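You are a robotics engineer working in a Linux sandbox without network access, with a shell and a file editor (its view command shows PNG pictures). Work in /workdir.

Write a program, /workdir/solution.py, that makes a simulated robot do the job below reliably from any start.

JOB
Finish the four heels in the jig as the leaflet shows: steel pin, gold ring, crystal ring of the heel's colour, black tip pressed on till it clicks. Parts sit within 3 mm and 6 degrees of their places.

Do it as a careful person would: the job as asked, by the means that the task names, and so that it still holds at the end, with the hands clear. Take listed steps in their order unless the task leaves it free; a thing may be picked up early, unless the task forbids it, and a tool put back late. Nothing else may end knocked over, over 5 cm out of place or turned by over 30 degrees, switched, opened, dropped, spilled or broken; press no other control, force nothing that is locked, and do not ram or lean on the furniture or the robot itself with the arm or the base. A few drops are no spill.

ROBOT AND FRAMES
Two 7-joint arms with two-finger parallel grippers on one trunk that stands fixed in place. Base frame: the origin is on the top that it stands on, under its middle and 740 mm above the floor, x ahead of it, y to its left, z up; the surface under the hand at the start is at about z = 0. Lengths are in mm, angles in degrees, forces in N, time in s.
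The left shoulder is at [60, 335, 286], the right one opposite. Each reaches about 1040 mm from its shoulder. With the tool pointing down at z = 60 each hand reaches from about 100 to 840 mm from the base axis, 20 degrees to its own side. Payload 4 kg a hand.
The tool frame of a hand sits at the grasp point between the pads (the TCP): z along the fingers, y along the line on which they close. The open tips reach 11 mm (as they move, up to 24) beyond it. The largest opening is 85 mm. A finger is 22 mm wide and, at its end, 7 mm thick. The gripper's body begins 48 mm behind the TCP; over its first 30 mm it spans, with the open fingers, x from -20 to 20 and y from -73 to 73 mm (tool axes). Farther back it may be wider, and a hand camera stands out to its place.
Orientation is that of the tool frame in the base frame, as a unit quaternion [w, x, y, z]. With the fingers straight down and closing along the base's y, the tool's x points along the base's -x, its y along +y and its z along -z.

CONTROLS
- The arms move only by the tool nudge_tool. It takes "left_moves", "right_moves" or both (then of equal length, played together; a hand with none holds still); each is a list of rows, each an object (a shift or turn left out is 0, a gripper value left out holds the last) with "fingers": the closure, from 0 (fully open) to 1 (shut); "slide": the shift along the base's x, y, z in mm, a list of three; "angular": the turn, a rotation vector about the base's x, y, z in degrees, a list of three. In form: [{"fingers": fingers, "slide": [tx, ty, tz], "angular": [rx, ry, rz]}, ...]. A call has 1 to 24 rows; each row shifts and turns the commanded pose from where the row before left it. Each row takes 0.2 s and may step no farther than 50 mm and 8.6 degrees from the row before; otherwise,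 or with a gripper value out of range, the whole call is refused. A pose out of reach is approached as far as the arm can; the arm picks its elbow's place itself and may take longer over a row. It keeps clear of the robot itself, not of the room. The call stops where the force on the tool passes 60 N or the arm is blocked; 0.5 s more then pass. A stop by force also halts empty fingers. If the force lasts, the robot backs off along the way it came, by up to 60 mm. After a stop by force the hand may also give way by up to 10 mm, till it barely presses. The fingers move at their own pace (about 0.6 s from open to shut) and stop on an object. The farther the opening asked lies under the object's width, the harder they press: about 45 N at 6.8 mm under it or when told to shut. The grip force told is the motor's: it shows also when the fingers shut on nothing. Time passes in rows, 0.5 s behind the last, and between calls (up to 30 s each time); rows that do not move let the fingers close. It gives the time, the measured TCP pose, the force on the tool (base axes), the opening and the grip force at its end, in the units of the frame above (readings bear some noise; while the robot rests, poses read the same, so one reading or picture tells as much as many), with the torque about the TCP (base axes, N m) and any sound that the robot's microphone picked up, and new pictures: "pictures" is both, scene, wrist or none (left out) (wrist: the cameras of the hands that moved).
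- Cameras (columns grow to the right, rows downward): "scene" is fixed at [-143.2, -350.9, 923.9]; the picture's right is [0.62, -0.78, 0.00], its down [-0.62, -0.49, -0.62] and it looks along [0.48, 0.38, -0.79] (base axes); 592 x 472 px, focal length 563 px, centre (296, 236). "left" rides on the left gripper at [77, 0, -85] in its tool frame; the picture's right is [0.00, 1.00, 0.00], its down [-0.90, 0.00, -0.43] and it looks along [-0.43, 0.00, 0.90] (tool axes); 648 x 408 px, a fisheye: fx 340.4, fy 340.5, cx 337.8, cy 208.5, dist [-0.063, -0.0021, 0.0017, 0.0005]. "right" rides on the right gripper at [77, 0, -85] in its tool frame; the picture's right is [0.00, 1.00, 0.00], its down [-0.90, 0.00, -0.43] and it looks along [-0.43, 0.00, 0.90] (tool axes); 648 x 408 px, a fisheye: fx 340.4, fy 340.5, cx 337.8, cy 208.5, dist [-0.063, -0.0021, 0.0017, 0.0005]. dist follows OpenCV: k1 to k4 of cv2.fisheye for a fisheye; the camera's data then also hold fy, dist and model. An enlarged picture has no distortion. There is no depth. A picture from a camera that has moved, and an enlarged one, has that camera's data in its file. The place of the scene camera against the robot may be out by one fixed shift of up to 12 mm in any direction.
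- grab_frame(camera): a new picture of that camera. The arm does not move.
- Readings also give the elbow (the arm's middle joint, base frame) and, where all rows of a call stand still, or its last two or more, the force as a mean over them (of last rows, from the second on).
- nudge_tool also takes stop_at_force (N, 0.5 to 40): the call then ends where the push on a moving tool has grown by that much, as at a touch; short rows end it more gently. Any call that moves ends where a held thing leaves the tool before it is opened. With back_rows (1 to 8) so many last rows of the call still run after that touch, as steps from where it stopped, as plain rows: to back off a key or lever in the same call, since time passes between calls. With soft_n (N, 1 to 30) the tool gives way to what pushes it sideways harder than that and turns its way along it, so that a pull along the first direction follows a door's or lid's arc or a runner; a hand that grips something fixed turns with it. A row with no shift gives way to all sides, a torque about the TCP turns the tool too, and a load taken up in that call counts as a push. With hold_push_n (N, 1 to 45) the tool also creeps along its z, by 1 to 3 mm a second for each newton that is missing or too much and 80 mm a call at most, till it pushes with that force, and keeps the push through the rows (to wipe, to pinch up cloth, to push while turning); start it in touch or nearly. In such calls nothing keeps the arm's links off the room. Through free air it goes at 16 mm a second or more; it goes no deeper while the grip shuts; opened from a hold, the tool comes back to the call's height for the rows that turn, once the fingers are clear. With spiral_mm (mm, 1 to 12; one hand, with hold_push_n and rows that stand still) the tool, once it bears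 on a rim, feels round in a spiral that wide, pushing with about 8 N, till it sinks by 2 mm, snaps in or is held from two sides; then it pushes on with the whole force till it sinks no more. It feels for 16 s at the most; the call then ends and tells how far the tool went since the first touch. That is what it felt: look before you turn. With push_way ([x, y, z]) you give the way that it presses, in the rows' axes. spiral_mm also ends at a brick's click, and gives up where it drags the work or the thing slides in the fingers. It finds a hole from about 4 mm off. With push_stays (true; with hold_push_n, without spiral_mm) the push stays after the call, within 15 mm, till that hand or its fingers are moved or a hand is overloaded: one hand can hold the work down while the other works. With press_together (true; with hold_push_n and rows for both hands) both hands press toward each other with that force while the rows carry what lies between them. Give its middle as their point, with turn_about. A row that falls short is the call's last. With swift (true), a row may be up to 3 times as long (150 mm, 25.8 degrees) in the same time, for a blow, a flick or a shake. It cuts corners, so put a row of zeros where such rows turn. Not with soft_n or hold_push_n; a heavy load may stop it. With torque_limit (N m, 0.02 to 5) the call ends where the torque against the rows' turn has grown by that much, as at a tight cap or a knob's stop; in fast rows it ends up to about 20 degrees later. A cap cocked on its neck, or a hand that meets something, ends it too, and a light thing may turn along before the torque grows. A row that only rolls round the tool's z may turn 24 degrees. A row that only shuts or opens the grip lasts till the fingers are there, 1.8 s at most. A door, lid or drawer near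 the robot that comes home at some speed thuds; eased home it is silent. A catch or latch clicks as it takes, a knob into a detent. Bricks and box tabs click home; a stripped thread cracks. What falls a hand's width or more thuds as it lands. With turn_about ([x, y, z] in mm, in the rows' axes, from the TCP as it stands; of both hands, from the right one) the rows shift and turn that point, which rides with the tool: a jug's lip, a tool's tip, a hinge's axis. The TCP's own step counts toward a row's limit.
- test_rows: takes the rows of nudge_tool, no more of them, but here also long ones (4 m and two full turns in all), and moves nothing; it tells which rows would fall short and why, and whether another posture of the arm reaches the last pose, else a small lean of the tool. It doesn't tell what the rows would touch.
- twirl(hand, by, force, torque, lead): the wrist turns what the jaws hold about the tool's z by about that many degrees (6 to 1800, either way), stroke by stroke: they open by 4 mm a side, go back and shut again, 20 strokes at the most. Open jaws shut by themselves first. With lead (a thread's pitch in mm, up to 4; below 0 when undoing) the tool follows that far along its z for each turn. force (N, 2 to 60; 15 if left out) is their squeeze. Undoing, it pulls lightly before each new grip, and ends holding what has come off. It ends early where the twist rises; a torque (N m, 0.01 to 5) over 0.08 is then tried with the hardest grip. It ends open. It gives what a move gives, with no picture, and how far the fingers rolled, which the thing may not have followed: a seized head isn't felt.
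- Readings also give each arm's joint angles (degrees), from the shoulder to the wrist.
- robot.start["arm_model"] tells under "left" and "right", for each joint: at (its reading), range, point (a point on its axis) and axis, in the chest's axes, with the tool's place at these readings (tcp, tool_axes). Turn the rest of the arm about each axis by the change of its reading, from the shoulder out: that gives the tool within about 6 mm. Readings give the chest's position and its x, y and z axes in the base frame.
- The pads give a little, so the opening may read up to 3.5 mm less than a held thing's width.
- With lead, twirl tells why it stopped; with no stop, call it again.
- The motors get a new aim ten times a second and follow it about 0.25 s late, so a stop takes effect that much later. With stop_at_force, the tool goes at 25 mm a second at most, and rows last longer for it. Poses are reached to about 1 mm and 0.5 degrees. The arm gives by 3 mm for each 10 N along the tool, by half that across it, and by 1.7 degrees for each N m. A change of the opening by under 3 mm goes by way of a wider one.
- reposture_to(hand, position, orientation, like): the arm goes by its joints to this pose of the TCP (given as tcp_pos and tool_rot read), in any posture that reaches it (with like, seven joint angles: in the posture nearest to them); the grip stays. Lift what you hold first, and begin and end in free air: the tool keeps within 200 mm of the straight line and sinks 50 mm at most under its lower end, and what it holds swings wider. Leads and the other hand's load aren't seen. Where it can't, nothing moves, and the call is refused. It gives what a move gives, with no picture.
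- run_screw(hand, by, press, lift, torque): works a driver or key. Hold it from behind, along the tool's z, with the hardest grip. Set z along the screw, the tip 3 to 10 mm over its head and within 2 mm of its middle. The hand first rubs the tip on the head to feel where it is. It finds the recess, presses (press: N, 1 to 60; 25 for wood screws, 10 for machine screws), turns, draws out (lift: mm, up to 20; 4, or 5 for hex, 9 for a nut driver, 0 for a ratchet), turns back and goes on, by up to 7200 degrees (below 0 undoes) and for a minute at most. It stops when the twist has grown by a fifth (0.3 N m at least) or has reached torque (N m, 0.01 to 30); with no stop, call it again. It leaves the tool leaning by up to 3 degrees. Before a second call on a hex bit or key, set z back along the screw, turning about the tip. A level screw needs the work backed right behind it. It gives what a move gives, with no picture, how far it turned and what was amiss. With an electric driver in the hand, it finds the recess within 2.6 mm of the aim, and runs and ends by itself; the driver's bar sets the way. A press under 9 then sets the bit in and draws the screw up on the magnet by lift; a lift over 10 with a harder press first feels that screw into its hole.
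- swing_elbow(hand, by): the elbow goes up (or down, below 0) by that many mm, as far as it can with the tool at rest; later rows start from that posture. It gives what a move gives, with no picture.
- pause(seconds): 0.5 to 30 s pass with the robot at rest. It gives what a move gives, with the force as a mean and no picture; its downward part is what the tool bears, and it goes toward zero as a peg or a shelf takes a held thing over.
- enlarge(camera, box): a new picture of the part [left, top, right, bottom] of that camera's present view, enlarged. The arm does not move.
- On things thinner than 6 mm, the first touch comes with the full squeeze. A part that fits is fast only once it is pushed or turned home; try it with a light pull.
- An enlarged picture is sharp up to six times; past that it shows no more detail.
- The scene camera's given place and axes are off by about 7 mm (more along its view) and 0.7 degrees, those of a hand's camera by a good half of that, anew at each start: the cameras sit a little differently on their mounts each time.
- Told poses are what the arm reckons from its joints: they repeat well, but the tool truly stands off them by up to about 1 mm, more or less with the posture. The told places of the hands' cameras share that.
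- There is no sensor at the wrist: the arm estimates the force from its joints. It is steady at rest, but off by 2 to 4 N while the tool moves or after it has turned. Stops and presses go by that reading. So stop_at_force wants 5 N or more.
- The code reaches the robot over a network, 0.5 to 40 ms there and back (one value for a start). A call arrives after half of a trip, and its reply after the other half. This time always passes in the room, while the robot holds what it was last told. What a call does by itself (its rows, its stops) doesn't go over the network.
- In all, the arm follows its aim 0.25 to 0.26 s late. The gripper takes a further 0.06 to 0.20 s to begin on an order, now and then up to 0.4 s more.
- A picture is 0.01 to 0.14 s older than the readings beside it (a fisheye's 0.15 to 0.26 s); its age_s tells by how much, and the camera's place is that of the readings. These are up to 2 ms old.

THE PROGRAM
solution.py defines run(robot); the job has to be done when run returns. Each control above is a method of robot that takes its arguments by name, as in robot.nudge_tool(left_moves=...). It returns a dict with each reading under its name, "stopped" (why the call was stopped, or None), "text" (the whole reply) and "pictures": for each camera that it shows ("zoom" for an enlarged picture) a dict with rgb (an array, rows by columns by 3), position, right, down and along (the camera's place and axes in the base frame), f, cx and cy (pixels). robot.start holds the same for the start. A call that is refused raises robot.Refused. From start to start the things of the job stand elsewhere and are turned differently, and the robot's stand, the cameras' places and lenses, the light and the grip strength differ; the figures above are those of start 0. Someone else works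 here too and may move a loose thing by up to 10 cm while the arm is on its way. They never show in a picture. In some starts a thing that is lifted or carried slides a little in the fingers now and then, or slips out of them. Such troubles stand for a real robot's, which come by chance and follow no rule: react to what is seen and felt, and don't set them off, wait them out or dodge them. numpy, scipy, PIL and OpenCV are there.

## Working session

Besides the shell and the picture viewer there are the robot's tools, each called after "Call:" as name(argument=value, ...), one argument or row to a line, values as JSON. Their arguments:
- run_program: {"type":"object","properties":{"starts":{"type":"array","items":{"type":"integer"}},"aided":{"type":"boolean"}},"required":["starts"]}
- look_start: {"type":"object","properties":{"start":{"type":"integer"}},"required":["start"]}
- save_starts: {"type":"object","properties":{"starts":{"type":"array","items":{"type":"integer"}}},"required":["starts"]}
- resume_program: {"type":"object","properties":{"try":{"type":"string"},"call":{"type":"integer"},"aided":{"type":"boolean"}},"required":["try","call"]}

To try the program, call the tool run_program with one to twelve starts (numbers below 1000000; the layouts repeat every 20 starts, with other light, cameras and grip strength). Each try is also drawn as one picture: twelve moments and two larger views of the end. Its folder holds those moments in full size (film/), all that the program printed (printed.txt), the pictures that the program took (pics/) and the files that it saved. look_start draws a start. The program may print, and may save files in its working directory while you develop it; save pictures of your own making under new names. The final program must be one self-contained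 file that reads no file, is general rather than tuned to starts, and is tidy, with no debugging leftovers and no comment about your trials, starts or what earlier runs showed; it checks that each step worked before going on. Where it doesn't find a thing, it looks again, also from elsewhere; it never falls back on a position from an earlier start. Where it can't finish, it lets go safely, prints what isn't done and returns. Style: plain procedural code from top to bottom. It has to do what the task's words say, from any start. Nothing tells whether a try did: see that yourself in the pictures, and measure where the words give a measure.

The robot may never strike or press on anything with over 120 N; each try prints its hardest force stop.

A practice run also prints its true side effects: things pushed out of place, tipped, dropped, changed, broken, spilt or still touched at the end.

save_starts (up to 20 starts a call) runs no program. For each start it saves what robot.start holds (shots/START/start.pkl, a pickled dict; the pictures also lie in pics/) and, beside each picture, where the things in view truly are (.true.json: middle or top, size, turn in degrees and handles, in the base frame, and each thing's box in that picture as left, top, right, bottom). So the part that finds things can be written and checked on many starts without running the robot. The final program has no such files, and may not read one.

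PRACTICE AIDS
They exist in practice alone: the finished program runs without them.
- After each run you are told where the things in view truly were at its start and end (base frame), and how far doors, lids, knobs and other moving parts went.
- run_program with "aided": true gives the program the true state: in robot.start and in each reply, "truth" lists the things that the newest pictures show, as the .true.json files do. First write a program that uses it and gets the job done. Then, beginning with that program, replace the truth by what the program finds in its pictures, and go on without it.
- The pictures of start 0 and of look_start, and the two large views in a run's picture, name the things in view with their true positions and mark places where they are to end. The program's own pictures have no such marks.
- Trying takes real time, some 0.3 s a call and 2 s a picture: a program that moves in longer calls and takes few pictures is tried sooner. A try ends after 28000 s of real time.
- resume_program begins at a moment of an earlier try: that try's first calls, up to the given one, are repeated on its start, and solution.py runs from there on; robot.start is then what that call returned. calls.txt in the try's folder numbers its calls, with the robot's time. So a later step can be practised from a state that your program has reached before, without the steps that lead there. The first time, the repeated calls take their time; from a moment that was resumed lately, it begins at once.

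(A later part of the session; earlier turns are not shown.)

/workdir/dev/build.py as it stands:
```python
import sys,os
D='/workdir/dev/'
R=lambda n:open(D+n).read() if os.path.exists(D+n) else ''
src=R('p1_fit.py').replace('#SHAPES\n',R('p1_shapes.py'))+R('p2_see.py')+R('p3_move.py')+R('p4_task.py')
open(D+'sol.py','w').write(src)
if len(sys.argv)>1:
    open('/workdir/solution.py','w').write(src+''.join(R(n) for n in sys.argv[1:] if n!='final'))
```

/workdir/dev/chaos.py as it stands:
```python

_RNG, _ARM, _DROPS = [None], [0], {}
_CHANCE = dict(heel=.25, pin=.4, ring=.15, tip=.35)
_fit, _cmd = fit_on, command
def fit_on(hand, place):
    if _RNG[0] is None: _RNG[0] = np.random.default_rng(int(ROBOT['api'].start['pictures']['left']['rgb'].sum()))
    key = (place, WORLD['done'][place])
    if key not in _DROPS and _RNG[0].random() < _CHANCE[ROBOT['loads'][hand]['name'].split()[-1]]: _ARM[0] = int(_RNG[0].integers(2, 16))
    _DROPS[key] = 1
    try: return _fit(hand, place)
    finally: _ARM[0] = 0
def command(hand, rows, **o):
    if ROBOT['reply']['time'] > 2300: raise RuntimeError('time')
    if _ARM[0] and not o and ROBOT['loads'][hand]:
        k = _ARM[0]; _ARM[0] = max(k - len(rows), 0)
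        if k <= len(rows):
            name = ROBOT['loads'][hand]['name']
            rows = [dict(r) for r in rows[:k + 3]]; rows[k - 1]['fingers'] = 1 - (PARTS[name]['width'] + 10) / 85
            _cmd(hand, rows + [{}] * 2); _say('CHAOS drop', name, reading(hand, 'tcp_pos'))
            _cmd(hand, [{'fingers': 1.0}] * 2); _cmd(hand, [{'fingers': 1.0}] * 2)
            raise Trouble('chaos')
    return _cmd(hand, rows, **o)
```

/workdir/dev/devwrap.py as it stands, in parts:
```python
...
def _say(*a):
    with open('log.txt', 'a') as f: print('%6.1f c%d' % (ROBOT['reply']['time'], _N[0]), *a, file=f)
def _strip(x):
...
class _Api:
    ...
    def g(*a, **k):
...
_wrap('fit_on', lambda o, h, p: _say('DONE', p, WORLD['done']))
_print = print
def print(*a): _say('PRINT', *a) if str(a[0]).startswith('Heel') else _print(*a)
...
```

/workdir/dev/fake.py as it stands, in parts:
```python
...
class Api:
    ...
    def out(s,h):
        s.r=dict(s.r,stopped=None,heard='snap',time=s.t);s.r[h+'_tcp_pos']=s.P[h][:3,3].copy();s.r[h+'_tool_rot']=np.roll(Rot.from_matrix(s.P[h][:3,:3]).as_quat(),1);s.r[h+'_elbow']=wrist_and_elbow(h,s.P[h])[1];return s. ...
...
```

```bash
cd /workdir/dev; sed -i "s/as f: print('%6.1f c%d'/as f: _print('%6.1f c%d'/" devwrap.py; sed -i 's/^_print = print$/import builtins as _b; _print = _b.print/' devwrap.py; grep -n "_print" devwrap.py | cut -c1-150; cat fake.py
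```

```text
5:np.set_printoptions(precision=1, suppress=True, linewidth=200)
8:    with open('log.txt', 'a') as f: _print('%6.1f c%d' % (ROBOT['reply']['time'], _N[0]), *a, file=f)
73:import builtins as _b; _print = _b.print
74:def print(*a): _say('PRINT', *a) if str(a[0]).startswith('Heel') else _print(*a)
"""Kinematic dry run: fake robot + truth perception, to test planning on all layouts."""
from util import *
import sol as S, json, sys, time
from sol import *
class Api:
    Refused=KeyError
    def __init__(s,st):
        s.start=pickle.load(open(f'/workdir/shots/{st}/start.pkl','rb'));s.r=dict(s.start);s.P={};s.t=0;s.worst=0;s.near=None
        for h in SHOULDERS:
            T=np.eye(4);T[:3,:3]=qR(s.r[h+'_tool_rot']);T[:3,3]=s.r[h+'_tcp_pos'];s.P[h]=T
    def out(s,h):
        s.r=dict(s.r,stopped=None,heard='snap',time=s.t);s.r[h+'_tcp_pos']=s.P[h][:3,3].copy();s.r[h+'_tool_rot']=np.roll(Rot.from_matrix(s.P[h][:3,:3]).as_quat(),1);s.r[h+'_elbow']=wrist_and_elbow(h,s.P[h])[1];return s.r
    def nudge_tool(s,left_moves=None,right_moves=None,**k):
        h='left' if left_moves else 'right';s.t+=.5
        for r in left_moves or right_moves:
            s.t+=.2;assert length(r.get('slide',[0]))<=50 and length(r.get('angular',[0]))<=8.6,r
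            s.P[h]=placed(frame(turn=r.get('angular',(0,0,0)))@s.P[h],s.P[h][:3,3]+r.get('slide',0))
            if strain(h,s.P[h])>=1 and s.t>8: s.worst+=1
            if 'fingers' in r: s.r[h+'_grip_width']=max(85*(1-r['fingers']),PARTS[s.near]['width'] if s.near else 0)
        return s.out(h)
    def reposture_to(s,hand,position,orientation,like):
        s.P[hand][:3,:3]=qR(orientation);s.P[hand][:3,3]=position;return s.out(hand)
    def pic(s,h):
        C=s.P[h]@NOM;return dict(s.start['pictures'][h],right=C[:3,0],down=C[:3,1],along=C[:3,2])
    def grab_frame(s,camera): return dict(pictures={camera:s.pic(camera)})
    def enlarge(s,camera,box): return dict(pictures={'zoom':s.pic(camera)})
def go(st):
    T=json.load(open(f'/workdir/shots/{st}/pics/000_scene.true.json'))['things'];api=Api(st);WORLD.clear()
    pins=np.mean([t['centre'] for t in T if 'steel' in t['name']],0);things=[]
    for t in T[1:]:
        if 'steel' in t['name']: continue
        tl=t['tilt'] if t['tilt']<170 else 0
        things.append(dict(name=t['name'],at=np.array(t['centre']),likely=1,pose=frame(t['centre'],(0,-tl,0))@frame(turn=UP*t['yaw'])@frame(-UP*PARTS[t['name']]['height']/2)))
    mat=frame((pins[0]-85,pins[1]+350,0),-90*UP)
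    def furn(v):
        WORLD['mat']=mat,np.array([490,190.]);WORLD['leaflet']=mat@frame((0,206,0),(-18,0,0))@frame((0,0,150)),218;WORLD['cloths']=[]
    S.spot_furniture=furn;S.spot_jig=lambda v:frame(T[0]['centre'][:2]+[21],UP*T[0]['yaw']);S.spot_block=lambda v:frame([*pins[:2],9],-90*UP)
    S.calibrate=lambda h:None;S.grey_of=lambda v:1
    first=[1]
    def parts(v):
        if first: WORLD['loose']=list(things);first.pop()
    S.spot_parts=parts;WORLD['labels']=['pink','pink','purple','purple']
    def ml(t,v):
        api.near=t['name'];return t.get('pose',frame(t['at']-UP*PARTS[t['name']]['height']/2) if 'slot' in t else frame([*t['at'][:2],9]))
    S.measure_loose=ml;S.with_bore_at_foot=lambda n,p,v:p;S.measure_again=lambda *a:np.zeros(3);S.measure_load=lambda l,v:l['pose']
    S.measure_pocket=lambda p,v:seat_of(p);S.measure_stack=lambda p,c,v:seat_of(p) if c==WORLD['done'][p] else None;S.ease_arm=lambda h:None;S.measure_pin_head=lambda *a:np.zeros(3)
    out=[]
    def pg(n,p,pl,a):
        o=PG(n,p,pl,a);out.append(o['hand'][0]+'%.0f'%np.degrees(np.arctan2(o['grip'][:3,0]@o['pose'][:3,2],-o['grip'][:3,2]@o['pose'][:3,2]))+('' if o['direct'] else '*'));return o
    S.plan_grip=pg;msgs=[]
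    def pr(m):
        if 'in sight' in str(m): raise StopIteration
        msgs.append(m)
    S.print=pr;t0=time.time()
    try: S.run(api)
    except StopIteration: pass
    print(st,WORLD['done'],'sim %.0f cpu %.0f faults %d'%(api.t,time.time()-t0,api.worst),' '.join(out[1::2]),msgs[:3],flush=True)
PG=S.plan_grip
for st in map(int,sys.argv[1:]): go(st)
```

```bash
cd /workdir/dev; cat > smoke.py <<'E'
"""Runs /workdir/solution.py on the fake robot (blind) to catch wrapper errors."""
import sys,os,runpy,time
sys.argv=sys.argv[:1]
from fake import Api
os.makedirs('/tmp/smoke',exist_ok=True);os.chdir('/tmp/smoke')
if os.path.exists('log.txt'): os.remove('log.txt')
api=Api(0);n=[0];g=api.grab_frame
def gf(camera):
    n[0]+=1
    if n[0]>13: raise RuntimeError('smoke end')
    return g(camera)
api.grab_frame=gf;api.swing_elbow=lambda hand,by:api.out(hand)
try: runpy.run_path('/workdir/solution.py')['run'](api)
except RuntimeError as e: print(e)
if os.path.exists('log.txt'): print(open('log.txt').read()[-300:])
E
python3 build.py devwrap.py chaos.py; timeout 500 python3 smoke.py 2>&1 | tail -12 | cut -c1-200
```

```text
RuntimeError: smoke end

n.py", line 1630, in call
    try: out = getattr(s.r, n)(**k)
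               ~~~~~~~~~~~~~~~^^^^^
  File "/workdir/dev/smoke.py", line 10, in gf
    if n[0]>13: raise RuntimeError('smoke end')
                ^^^^^^^^^^^^^^^^^^^^^^^^^^^^^^^
RuntimeError: smoke end

  61.0 c50 END [0, 0, 0, 0] cpu 5
```

Call:
run_program(
  starts=[2,9,18,19,6,8,13,15],
  aided=true,
)

```text
start 2: the program ran to its end; ended at 2302 s after 1291 calls; force stops 0; side effects: none; picture: runs/013_start2/film.png
truly, at the start (base frame, mm): heel jig middle [445.0, 270.0, 19.0], turned -90.0 degrees; pink heel middle [237.0, 520.0, 42.0], turned 141.0 degrees; steel heel pin middle [480.0, 55.0, 39.0], turned -90.0 degrees; gold ring middle [549.0, -92.0, 13.0], turned -37.0 degrees; pink crystal ring middle [71.0, 90.0, 4.0], turned 24.0 degrees; pink heel middle [268.0, 384.0, 42.0], turned -151.0 degrees; steel heel pin middle [480.0, 15.0, 39.0], turned -90.0 degrees; gold ring middle [536.0, -4.0, 13.0], turned -56.0 degrees; pink crystal ring middle [115.0, -16.0, 4.0], turned 7.0 degrees; purple heel middle [312.0, 555.0, 42.0], turned 69.0 degrees; steel heel pin middle [480.0, -25.0, 39.0], turned -90.0 degrees; gold ring middle [291.0, 229.0, 13.0], turned 129.0 degrees; purple crystal ring middle [341.0, 203.0, 13.0], turned 89.0 degrees; purple heel middle [551.0, 334.0, 42.0], turned -1.0 degrees; steel heel pin middle [480.0, -65.0, 39.0], turned -90.0 degrees; gold ring middle [423.0, -127.0, 13.0], turned 125.0 degrees
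truly, at the end (base frame, mm): heel jig middle [445.0, 270.0, 19.0], turned -90.0 degrees; pink heel middle [450.0, 378.0, 54.0], turned -90.0 degrees; steel heel pin middle [452.0, 378.0, 85.0], turned 17.0 degrees; gold ring middle [451.0, 305.0, 90.0], turned 0.0 degrees; pink crystal ring middle [67.0, 107.0, 9.0], turned 18.0 degrees; pink heel middle [449.0, 306.0, 54.0], turned -87.0 degrees; steel heel pin middle [451.0, 235.0, 85.0], turned -107.0 degrees; gold ring middle [451.0, 234.0, 90.0], turned -17.0 degrees; pink crystal ring middle [180.0, 42.0, 4.0], turned 15.0 degrees; purple heel middle [449.0, 234.0, 54.0], turned -89.0 degrees; steel heel pin middle [451.0, 305.0, 85.0], turned 48.0 degrees; gold ring middle [452.0, 379.0, 90.0], turned 130.0 degrees; purple crystal ring middle [341.0, 203.0, 13.0], turned 89.0 degrees; purple heel middle [450.0, 162.0, 54.0], turned -90.0 degrees; steel heel pin middle [451.0, 162.0, 85.0], turned -90.0 degrees; gold ring middle [452.0, 105.0, 13.0], turned 102.0 degrees
tions)
  File "solution.py", line 1699, in command
    if ROBOT['reply']['time'] > 2300: raise RuntimeError('time')
                                      ^^^^^^^^^^^^^^^^^^^^^^^^^^
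RuntimeError: time

start 9: the program ran to its end; ended at 1843 s after 1109 calls; force stops 0; side effects: none; picture: runs/013_start9/film.png
truly, at the start (base frame, mm): heel jig middle [444.0, 243.0, 19.0], turned 91.0 degrees; pink heel middle [526.0, 298.0, 42.0], turned -101.0 degrees; steel heel pin middle [480.0, 55.0, 39.0], turned -90.0 degrees; gold ring middle [261.0, 299.0, 13.0], turned -119.0 degrees; pink crystal ring middle [239.0, -164.0, 13.0], turned -141.0 degrees; pink heel middle [349.0, 550.0, 42.0], turned 11.0 degrees; steel heel pin middle [480.0, 15.0, 39.0], turned -90.0 degrees; gold ring middle [373.0, -151.0, 13.0], turned -2.0 degrees; pink crystal ring middle [368.0, 220.0, 13.0], turned -128.0 degrees; purple heel middle [518.0, 613.0, 42.0], turned 6.0 degrees; steel heel pin middle [480.0, -25.0, 39.0], turned -90.0 degrees; gold ring middle [232.0, 93.0, 13.0], turned -37.0 degrees; purple crystal ring middle [326.0, 170.0, 13.0], turned 98.0 degrees; purple heel middle [181.0, 411.0, 36.0], turned -47.0 degrees; steel heel pin middle [480.0, -65.0, 39.0], turned -90.0 degrees; gold ring middle [219.0, -95.0, 13.0], turned 45.0 degrees
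truly, at the end (base frame, mm): heel jig middle [444.0, 243.0, 19.0], turned 91.0 degrees; pink heel middle [441.0, 135.0, 54.0], turned 90.0 degrees; steel heel pin middle [439.0, 136.0, 85.0], turned -106.0 degrees; gold ring middle [437.0, 279.0, 90.0], turned -110.0 degrees; pink crystal ring middle [439.0, 135.0, 98.0], turned -121.0 degrees; pink heel middle [440.0, 208.0, 54.0], turned 91.0 degrees; steel heel pin middle [438.0, 207.0, 85.0], turned -57.0 degrees; gold ring middle [438.0, 207.0, 90.0], turned -3.0 degrees; pink crystal ring middle [437.0, 207.0, 98.0], turned -107.0 degrees; purple heel middle [439.0, 351.0, 54.0], turned 91.0 degrees; steel heel pin middle [437.0, 279.0, 85.0], turned -72.0 degrees; gold ring middle [439.0, 135.0, 90.0], turned -37.0 degrees; purple crystal ring middle [326.0, 170.0, 13.0], turned 98.0 degrees; purple heel middle [439.0, 279.0, 54.0], turned 91.0 degrees; steel heel pin middle [572.0, 326.0, 12.0], turned -30.0 degrees; gold ring middle [219.0, -95.0, 13.0], turned 45.0 degrees
Not done: heel 4 lacks steel pin, gold ring, crystal ring, black tip

start 18: the program ran to its end; ended at 650 s after 417 calls; force stops 0; side effects: none; picture: runs/013_start18/film.png
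truly, at the start (base frame, mm): heel jig middle [187.0, 207.0, 18.0], turned -174.0 degrees; pink heel middle [469.0, 549.0, 42.0], turned -105.0 degrees; steel heel pin middle [480.0, -45.0, 39.0], turned -90.0 degrees; gold ring middle [556.0, 228.0, 13.0], turned 131.0 degrees; pink crystal ring middle [402.0, 161.0, 13.0], turned 162.0 degrees; pink heel middle [393.0, 471.0, 42.0], turned 129.0 degrees; steel heel pin middle [480.0, -85.0, 39.0], turned -90.0 degrees; gold ring middle [431.0, -176.0, 13.0], turned 67.0 degrees; pink crystal ring middle [295.0, 5.0, 13.0], turned -168.0 degrees; purple heel middle [518.0, 483.0, 42.0], turned -39.0 degrees; steel heel pin middle [480.0, -125.0, 39.0], turned -90.0 degrees; gold ring middle [352.0, -267.0, 13.0], turned 144.0 degrees; purple crystal ring middle [123.0, -93.0, 4.0], turned 56.0 degrees; purple heel middle [188.0, 337.0, 37.0], turned -101.0 degrees; steel heel pin middle [480.0, -165.0, 39.0], turned -90.0 degrees; gold ring middle [550.0, 58.0, 13.0], turned -130.0 degrees
truly, at the end (base frame, mm): heel jig middle [187.0, 207.0, 18.0], turned -174.0 degrees; pink heel middle [221.0, 207.0, 54.0], turned -174.0 degrees; steel heel pin middle [480.0, -45.0, 39.0], turned -90.0 degrees; gold ring middle [556.0, 228.0, 13.0], turned 131.0 degrees; pink crystal ring middle [402.0, 161.0, 13.0], turned 162.0 degrees; pink heel middle [293.0, 215.0, 58.0], turned -175.0 degrees; steel heel pin middle [480.0, -85.0, 39.0], turned -90.0 degrees; gold ring middle [431.0, -176.0, 13.0], turned 67.0 degrees; pink crystal ring middle [295.0, 5.0, 13.0], turned -168.0 degrees; purple heel middle [79.0, 191.0, 47.0], turned -174.0 degrees; steel heel pin middle [480.0, -125.0, 39.0], turned -90.0 degrees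; gold ring middle [352.0, -267.0, 13.0], turned 144.0 degrees; purple crystal ring middle [123.0, -93.0, 4.0], turned 56.0 degrees; purple heel middle [135.0, 311.0, 14.0], turned -63.0 degrees; steel heel pin middle [480.0, -165.0, 39.0], turned -90.0 degrees; gold ring middle [550.0, 58.0, 13.0], turned -130.0 degrees
On clearing the hands: it found no way there; nothing moved.
Not done: heel 1 lacks steel pin, gold ring, crystal ring, black tip
Not done: heel 2 lacks steel pin, gold ring, crystal ring, black tip
Not done: heel 3 lacks heel, steel pin, gold ring, crystal ring, black tip
Not done: heel 4 lacks steel pin, gold ring, crystal ring, black tip

start 19: the program ran to its end; ended at 2310 s after 1333 calls; force stops 0; side effects: none; picture: runs/013_start19/film.png
truly, at the start (base frame, mm): heel jig middle [445.0, 370.0, 19.0], turned -90.0 degrees; pink heel middle [244.0, 518.0, 42.0], turned 169.0 degrees; steel heel pin middle [480.0, 155.0, 39.0], turned -90.0 degrees; gold ring middle [229.0, 214.0, 13.0], turned 179.0 degrees; pink crystal ring middle [366.0, 455.0, 13.0], turned 17.0 degrees; pink heel middle [380.0, 606.0, 42.0], turned 70.0 degrees; steel heel pin middle [480.0, 115.0, 39.0], turned -90.0 degrees; gold ring middle [405.0, 163.0, 13.0], turned 39.0 degrees; pink crystal ring middle [312.0, 343.0, 13.0], turned 129.0 degrees; purple heel middle [506.0, 706.0, 42.0], turned -55.0 degrees; steel heel pin middle [480.0, 75.0, 39.0], turned -90.0 degrees; gold ring middle [372.0, 373.0, 13.0], turned -37.0 degrees; purple crystal ring middle [424.0, 85.0, 13.0], turned 177.0 degrees; purple heel middle [190.0, 439.0, 39.0], turned 25.0 degrees; steel heel pin middle [480.0, 35.0, 39.0], turned -90.0 degrees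; gold ring middle [537.0, 282.0, 13.0], turned 39.0 degrees
truly, at the end (base frame, mm): heel jig middle [445.0, 370.0, 19.0], turned -90.0 degrees; pink heel middle [449.0, 478.0, 54.0], turned -90.0 degrees; steel heel pin middle [451.0, 479.0, 85.0], turned -14.0 degrees; gold ring middle [450.0, 335.0, 90.0], turned 149.0 degrees; pink crystal ring middle [452.0, 405.0, 98.0], turned 13.0 degrees; pink heel middle [450.0, 406.0, 54.0], turned -90.0 degrees; gold ring middle [451.0, 262.0, 90.0], turned 38.0 degrees; pink crystal ring middle [452.0, 479.0, 98.0], turned 93.0 degrees; purple heel middle [449.0, 262.0, 54.0], turned -89.0 degrees; gold ring middle [451.0, 479.0, 90.0], turned -10.0 degrees; purple crystal ring middle [451.0, 262.0, 98.0], turned -164.0 degrees; purple heel middle [449.0, 334.0, 54.0], turned -90.0 degrees; gold ring middle [452.0, 406.0, 90.0], turned 33.0 degrees; purple crystal ring middle [450.0, 335.0, 98.0], turned 4.0 degrees; black heel tip middle [451.0, 334.0, 108.0], turned -142.0 degrees; black heel tip middle [594.0, 453.0, 9.0], turned -8.0 degrees
tions)
  File "solution.py", line 1699, in command
    if ROBOT['reply']['time'] > 2300: raise RuntimeError('time')
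                                      ^^^^^^^^^^^^^^^^^^^^^^^^^^
RuntimeError: time

start 6: the program ran to its end; ended at 2301 s after 1383 calls; force stops 0; side effects: heel tip is still touched; picture: runs/013_start6/film.png
truly, at the start (base frame, mm): heel jig middle [469.0, 165.0, 19.0], turned 104.0 degrees; pink heel middle [354.0, 562.0, 42.0], turned -117.0 degrees; steel heel pin middle [480.0, -45.0, 39.0], turned -90.0 degrees; gold ring middle [189.0, 177.0, 4.0], turned 78.0 degrees; pink crystal ring middle [359.0, 32.0, 13.0], turned 111.0 degrees; pink heel middle [349.0, 169.0, 42.0], turned 88.0 degrees; steel heel pin middle [480.0, -85.0, 39.0], turned -90.0 degrees; gold ring middle [458.0, -240.0, 13.0], turned -6.0 degrees; pink crystal ring middle [285.0, -117.0, 13.0], turned -109.0 degrees; purple heel middle [281.0, 185.0, 42.0], turned 67.0 degrees; steel heel pin middle [480.0, -125.0, 39.0], turned -90.0 degrees; gold ring middle [271.0, -183.0, 13.0], turned -3.0 degrees; purple crystal ring middle [227.0, -48.0, 13.0], turned -62.0 degrees; purple heel middle [254.0, 374.0, 42.0], turned 106.0 degrees; steel heel pin middle [480.0, -165.0, 39.0], turned -90.0 degrees; gold ring middle [234.0, -124.0, 13.0], turned -170.0 degrees
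truly, at the end (base frame, mm): heel jig middle [469.0, 165.0, 19.0], turned 104.0 degrees; pink heel middle [491.0, 59.0, 54.0], turned 104.0 degrees; gold ring middle [473.0, 129.0, 90.0], turned 27.0 degrees; pink crystal ring middle [473.0, 129.0, 98.0], turned 100.0 degrees; pink heel middle [474.0, 129.0, 54.0], turned 104.0 degrees; gold ring middle [489.0, 59.0, 90.0], turned 3.0 degrees; pink crystal ring middle [489.0, 60.0, 98.0], turned -108.0 degrees; purple heel middle [440.0, 269.0, 54.0], turned 104.0 degrees; steel heel pin middle [455.0, 198.0, 85.0], turned -34.0 degrees; gold ring middle [455.0, 198.0, 90.0], turned 25.0 degrees; purple crystal ring middle [456.0, 198.0, 98.0], turned 97.0 degrees; purple heel middle [457.0, 199.0, 54.0], turned 104.0 degrees; gold ring middle [439.0, 268.0, 90.0], turned -140.0 degrees; purple crystal ring middle [439.0, 268.0, 98.0], turned 108.0 degrees; black heel tip middle [489.0, 59.0, 108.0], turned -19.0 degrees; black heel tip middle [424.0, 166.0, 140.0], turned 173.0 degrees
tions)
  File "solution.py", line 1699, in command
    if ROBOT['reply']['time'] > 2300: raise RuntimeError('time')
                                      ^^^^^^^^^^^^^^^^^^^^^^^^^^
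RuntimeError: time

start 8: the program ran to its end; ended at 687 s after 501 calls; force stops 0; side effects: heel is still touched; picture: runs/013_start8/film.png
truly, at the start (base frame, mm): heel jig middle [458.0, 268.0, 19.0], turned -105.0 degrees; pink heel middle [309.0, 420.0, 42.0], turned -158.0 degrees; steel heel pin middle [480.0, 55.0, 39.0], turned -90.0 degrees; gold ring middle [573.0, 113.0, 13.0], turned 117.0 degrees; pink crystal ring middle [235.0, 184.0, 13.0], turned 65.0 degrees; pink heel middle [235.0, 604.0, 42.0], turned 13.0 degrees; steel heel pin middle [480.0, 15.0, 39.0], turned -90.0 degrees; gold ring middle [463.0, -123.0, 13.0], turned -168.0 degrees; pink crystal ring middle [297.0, 151.0, 13.0], turned 151.0 degrees; purple heel middle [229.0, 348.0, 42.0], turned 11.0 degrees; steel heel pin middle [480.0, -25.0, 39.0], turned -90.0 degrees; gold ring middle [573.0, -5.0, 13.0], turned 40.0 degrees; purple crystal ring middle [224.0, -118.0, 13.0], turned 156.0 degrees; purple heel middle [302.0, 617.0, 42.0], turned 33.0 degrees; steel heel pin middle [480.0, -65.0, 39.0], turned -90.0 degrees; gold ring middle [302.0, -174.0, 13.0], turned -23.0 degrees
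truly, at the end (base frame, mm): heel jig middle [458.0, 268.0, 19.0], turned -105.0 degrees; pink heel middle [364.0, 422.0, 250.0], turned -139.0 degrees; steel heel pin middle [480.0, 55.0, 39.0], turned -90.0 degrees; gold ring middle [573.0, 113.0, 13.0], turned 117.0 degrees; pink crystal ring middle [235.0, 184.0, 13.0], turned 65.0 degrees; pink heel middle [260.0, 524.0, 42.0], turned 0.0 degrees; steel heel pin middle [480.0, 15.0, 39.0], turned -90.0 degrees; gold ring middle [463.0, -123.0, 13.0], turned -168.0 degrees; pink crystal ring middle [297.0, 151.0, 13.0], turned 151.0 degrees; purple heel middle [435.0, 163.0, 54.0], turned -104.0 degrees; steel heel pin middle [480.0, -25.0, 39.0], turned -90.0 degrees; gold ring middle [573.0, -5.0, 13.0], turned 40.0 degrees; purple crystal ring middle [224.0, -118.0, 13.0], turned 156.0 degrees; purple heel middle [453.0, 233.0, 54.0], turned -104.0 degrees; steel heel pin middle [480.0, -65.0, 39.0], turned -90.0 degrees; gold ring middle [302.0, -174.0, 13.0], turned -23.0 degrees
On clearing the hands: it found no way there; nothing moved.
On clearing the hands: it found no way there; nothing moved.
Not done: heel 1 lacks heel, steel pin, gold ring, crystal ring, black tip
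Not done: heel 2 lacks heel, steel pin, gold ring, crystal ring, black tip
Not done: heel 3 lacks steel pin, gold ring, crystal ring, black tip
Not done: heel 4 lacks steel pin, gold ring, crystal ring, black tip

start 13: the program ran to its end; ended at 1650 s after 1005 calls; force stops 0; side effects: none; picture: runs/013_start13/film.png
truly, at the start (base frame, mm): heel jig middle [383.0, 284.0, 19.0], turned 3.0 degrees; pink heel middle [531.0, 564.0, 42.0], turned -125.0 degrees; steel heel pin middle [480.0, 55.0, 39.0], turned -90.0 degrees; gold ring middle [283.0, 203.0, 13.0], turned -79.0 degrees; pink crystal ring middle [359.0, 169.0, 13.0], turned 63.0 degrees; pink heel middle [321.0, 522.0, 42.0], turned -16.0 degrees; steel heel pin middle [480.0, 15.0, 39.0], turned -90.0 degrees; gold ring middle [224.0, 60.0, 13.0], turned 115.0 degrees; pink crystal ring middle [403.0, -60.0, 13.0], turned 78.0 degrees; purple heel middle [480.0, 494.0, 42.0], turned -6.0 degrees; steel heel pin middle [480.0, -25.0, 39.0], turned -90.0 degrees; gold ring middle [555.0, -48.0, 13.0], turned 120.0 degrees; purple crystal ring middle [287.0, -174.0, 13.0], turned 98.0 degrees; purple heel middle [411.0, 509.0, 42.0], turned -105.0 degrees; steel heel pin middle [480.0, -65.0, 39.0], turned -90.0 degrees; gold ring middle [311.0, 133.0, 13.0], turned 62.0 degrees
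truly, at the end (base frame, mm): heel jig middle [383.0, 284.0, 19.0], turned 2.0 degrees; pink heel middle [348.0, 287.0, 54.0], turned 3.0 degrees; steel heel pin middle [276.0, 286.0, 85.0], turned -73.0 degrees; gold ring middle [419.0, 291.0, 90.0], turned -99.0 degrees; pink crystal ring middle [348.0, 289.0, 98.0], turned 63.0 degrees; pink heel middle [276.0, 284.0, 54.0], turned 2.0 degrees; steel heel pin middle [347.0, 288.0, 85.0], turned -69.0 degrees; gold ring middle [276.0, 286.0, 90.0], turned 112.0 degrees; pink crystal ring middle [276.0, 286.0, 98.0], turned 80.0 degrees; purple heel middle [490.0, 293.0, 54.0], turned 2.0 degrees; steel heel pin middle [419.0, 292.0, 85.0], turned -95.0 degrees; gold ring middle [348.0, 288.0, 90.0], turned 92.0 degrees; purple crystal ring middle [419.0, 291.0, 98.0], turned 149.0 degrees; purple heel middle [419.0, 290.0, 54.0], turned 1.0 degrees; steel heel pin middle [555.0, 151.0, 33.0], turned -88.0 degrees; gold ring middle [311.0, 131.0, 13.0], turned 46.0 degrees
Not done: heel 4 lacks steel pin, gold ring, crystal ring, black tip

start 15: the program ran to its end; ended at 2301 s after 1351 calls; force stops 0; side effects: none; picture: runs/013_start15/film.png
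truly, at the start (base frame, mm): heel jig middle [301.0, 116.0, 19.0], turned -172.0 degrees; pink heel middle [517.0, 162.0, 42.0], turned 35.0 degrees; steel heel pin middle [480.0, -145.0, 39.0], turned -90.0 degrees; gold ring middle [477.0, -354.0, 13.0], turned 100.0 degrees; pink crystal ring middle [337.0, -13.0, 13.0], turned 142.0 degrees; pink heel middle [278.0, 459.0, 42.0], turned -40.0 degrees; steel heel pin middle [480.0, -185.0, 39.0], turned -90.0 degrees; gold ring middle [469.0, -45.0, 13.0], turned -64.0 degrees; pink crystal ring middle [578.0, -282.0, 13.0], turned 143.0 degrees; purple heel middle [499.0, 231.0, 42.0], turned -30.0 degrees; steel heel pin middle [480.0, -225.0, 39.0], turned -90.0 degrees; gold ring middle [417.0, -338.0, 13.0], turned -63.0 degrees; purple crystal ring middle [355.0, -163.0, 13.0], turned -78.0 degrees; purple heel middle [228.0, 392.0, 42.0], turned 64.0 degrees; steel heel pin middle [480.0, -265.0, 39.0], turned -90.0 degrees; gold ring middle [335.0, -67.0, 13.0], turned 163.0 degrees
truly, at the end (base frame, mm): heel jig middle [301.0, 116.0, 19.0], turned -172.0 degrees; pink heel middle [338.0, 116.0, 54.0], turned -172.0 degrees; gold ring middle [339.0, 114.0, 90.0], turned 59.0 degrees; pink crystal ring middle [339.0, 114.0, 98.0], turned 141.0 degrees; pink heel middle [409.0, 127.0, 54.0], turned -172.0 degrees; gold ring middle [410.0, 124.0, 90.0], turned -65.0 degrees; pink crystal ring middle [410.0, 125.0, 98.0], turned 113.0 degrees; purple heel middle [194.0, 98.0, 54.0], turned -171.0 degrees; gold ring middle [194.0, 96.0, 90.0], turned 16.0 degrees; purple crystal ring middle [363.0, 17.0, 13.0], turned -103.0 degrees; purple heel middle [266.0, 108.0, 54.0], turned -174.0 degrees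; steel heel pin middle [398.0, -43.0, 12.0], turned -146.0 degrees; gold ring middle [266.0, 106.0, 90.0], turned 154.0 degrees; purple crystal ring middle [266.0, 106.0, 98.0], turned -20.0 degrees; black heel tip middle [266.0, 106.0, 108.0], turned 67.0 degrees; black heel tip middle [409.0, 125.0, 108.0], turned 116.0 degrees
^^^^^^
  File "solution.py", line 1699, in command
    if ROBOT['reply']['time'] > 2300: raise RuntimeError('time')
                                      ^^^^^^^^^^^^^^^^^^^^^^^^^^
RuntimeError: time
```

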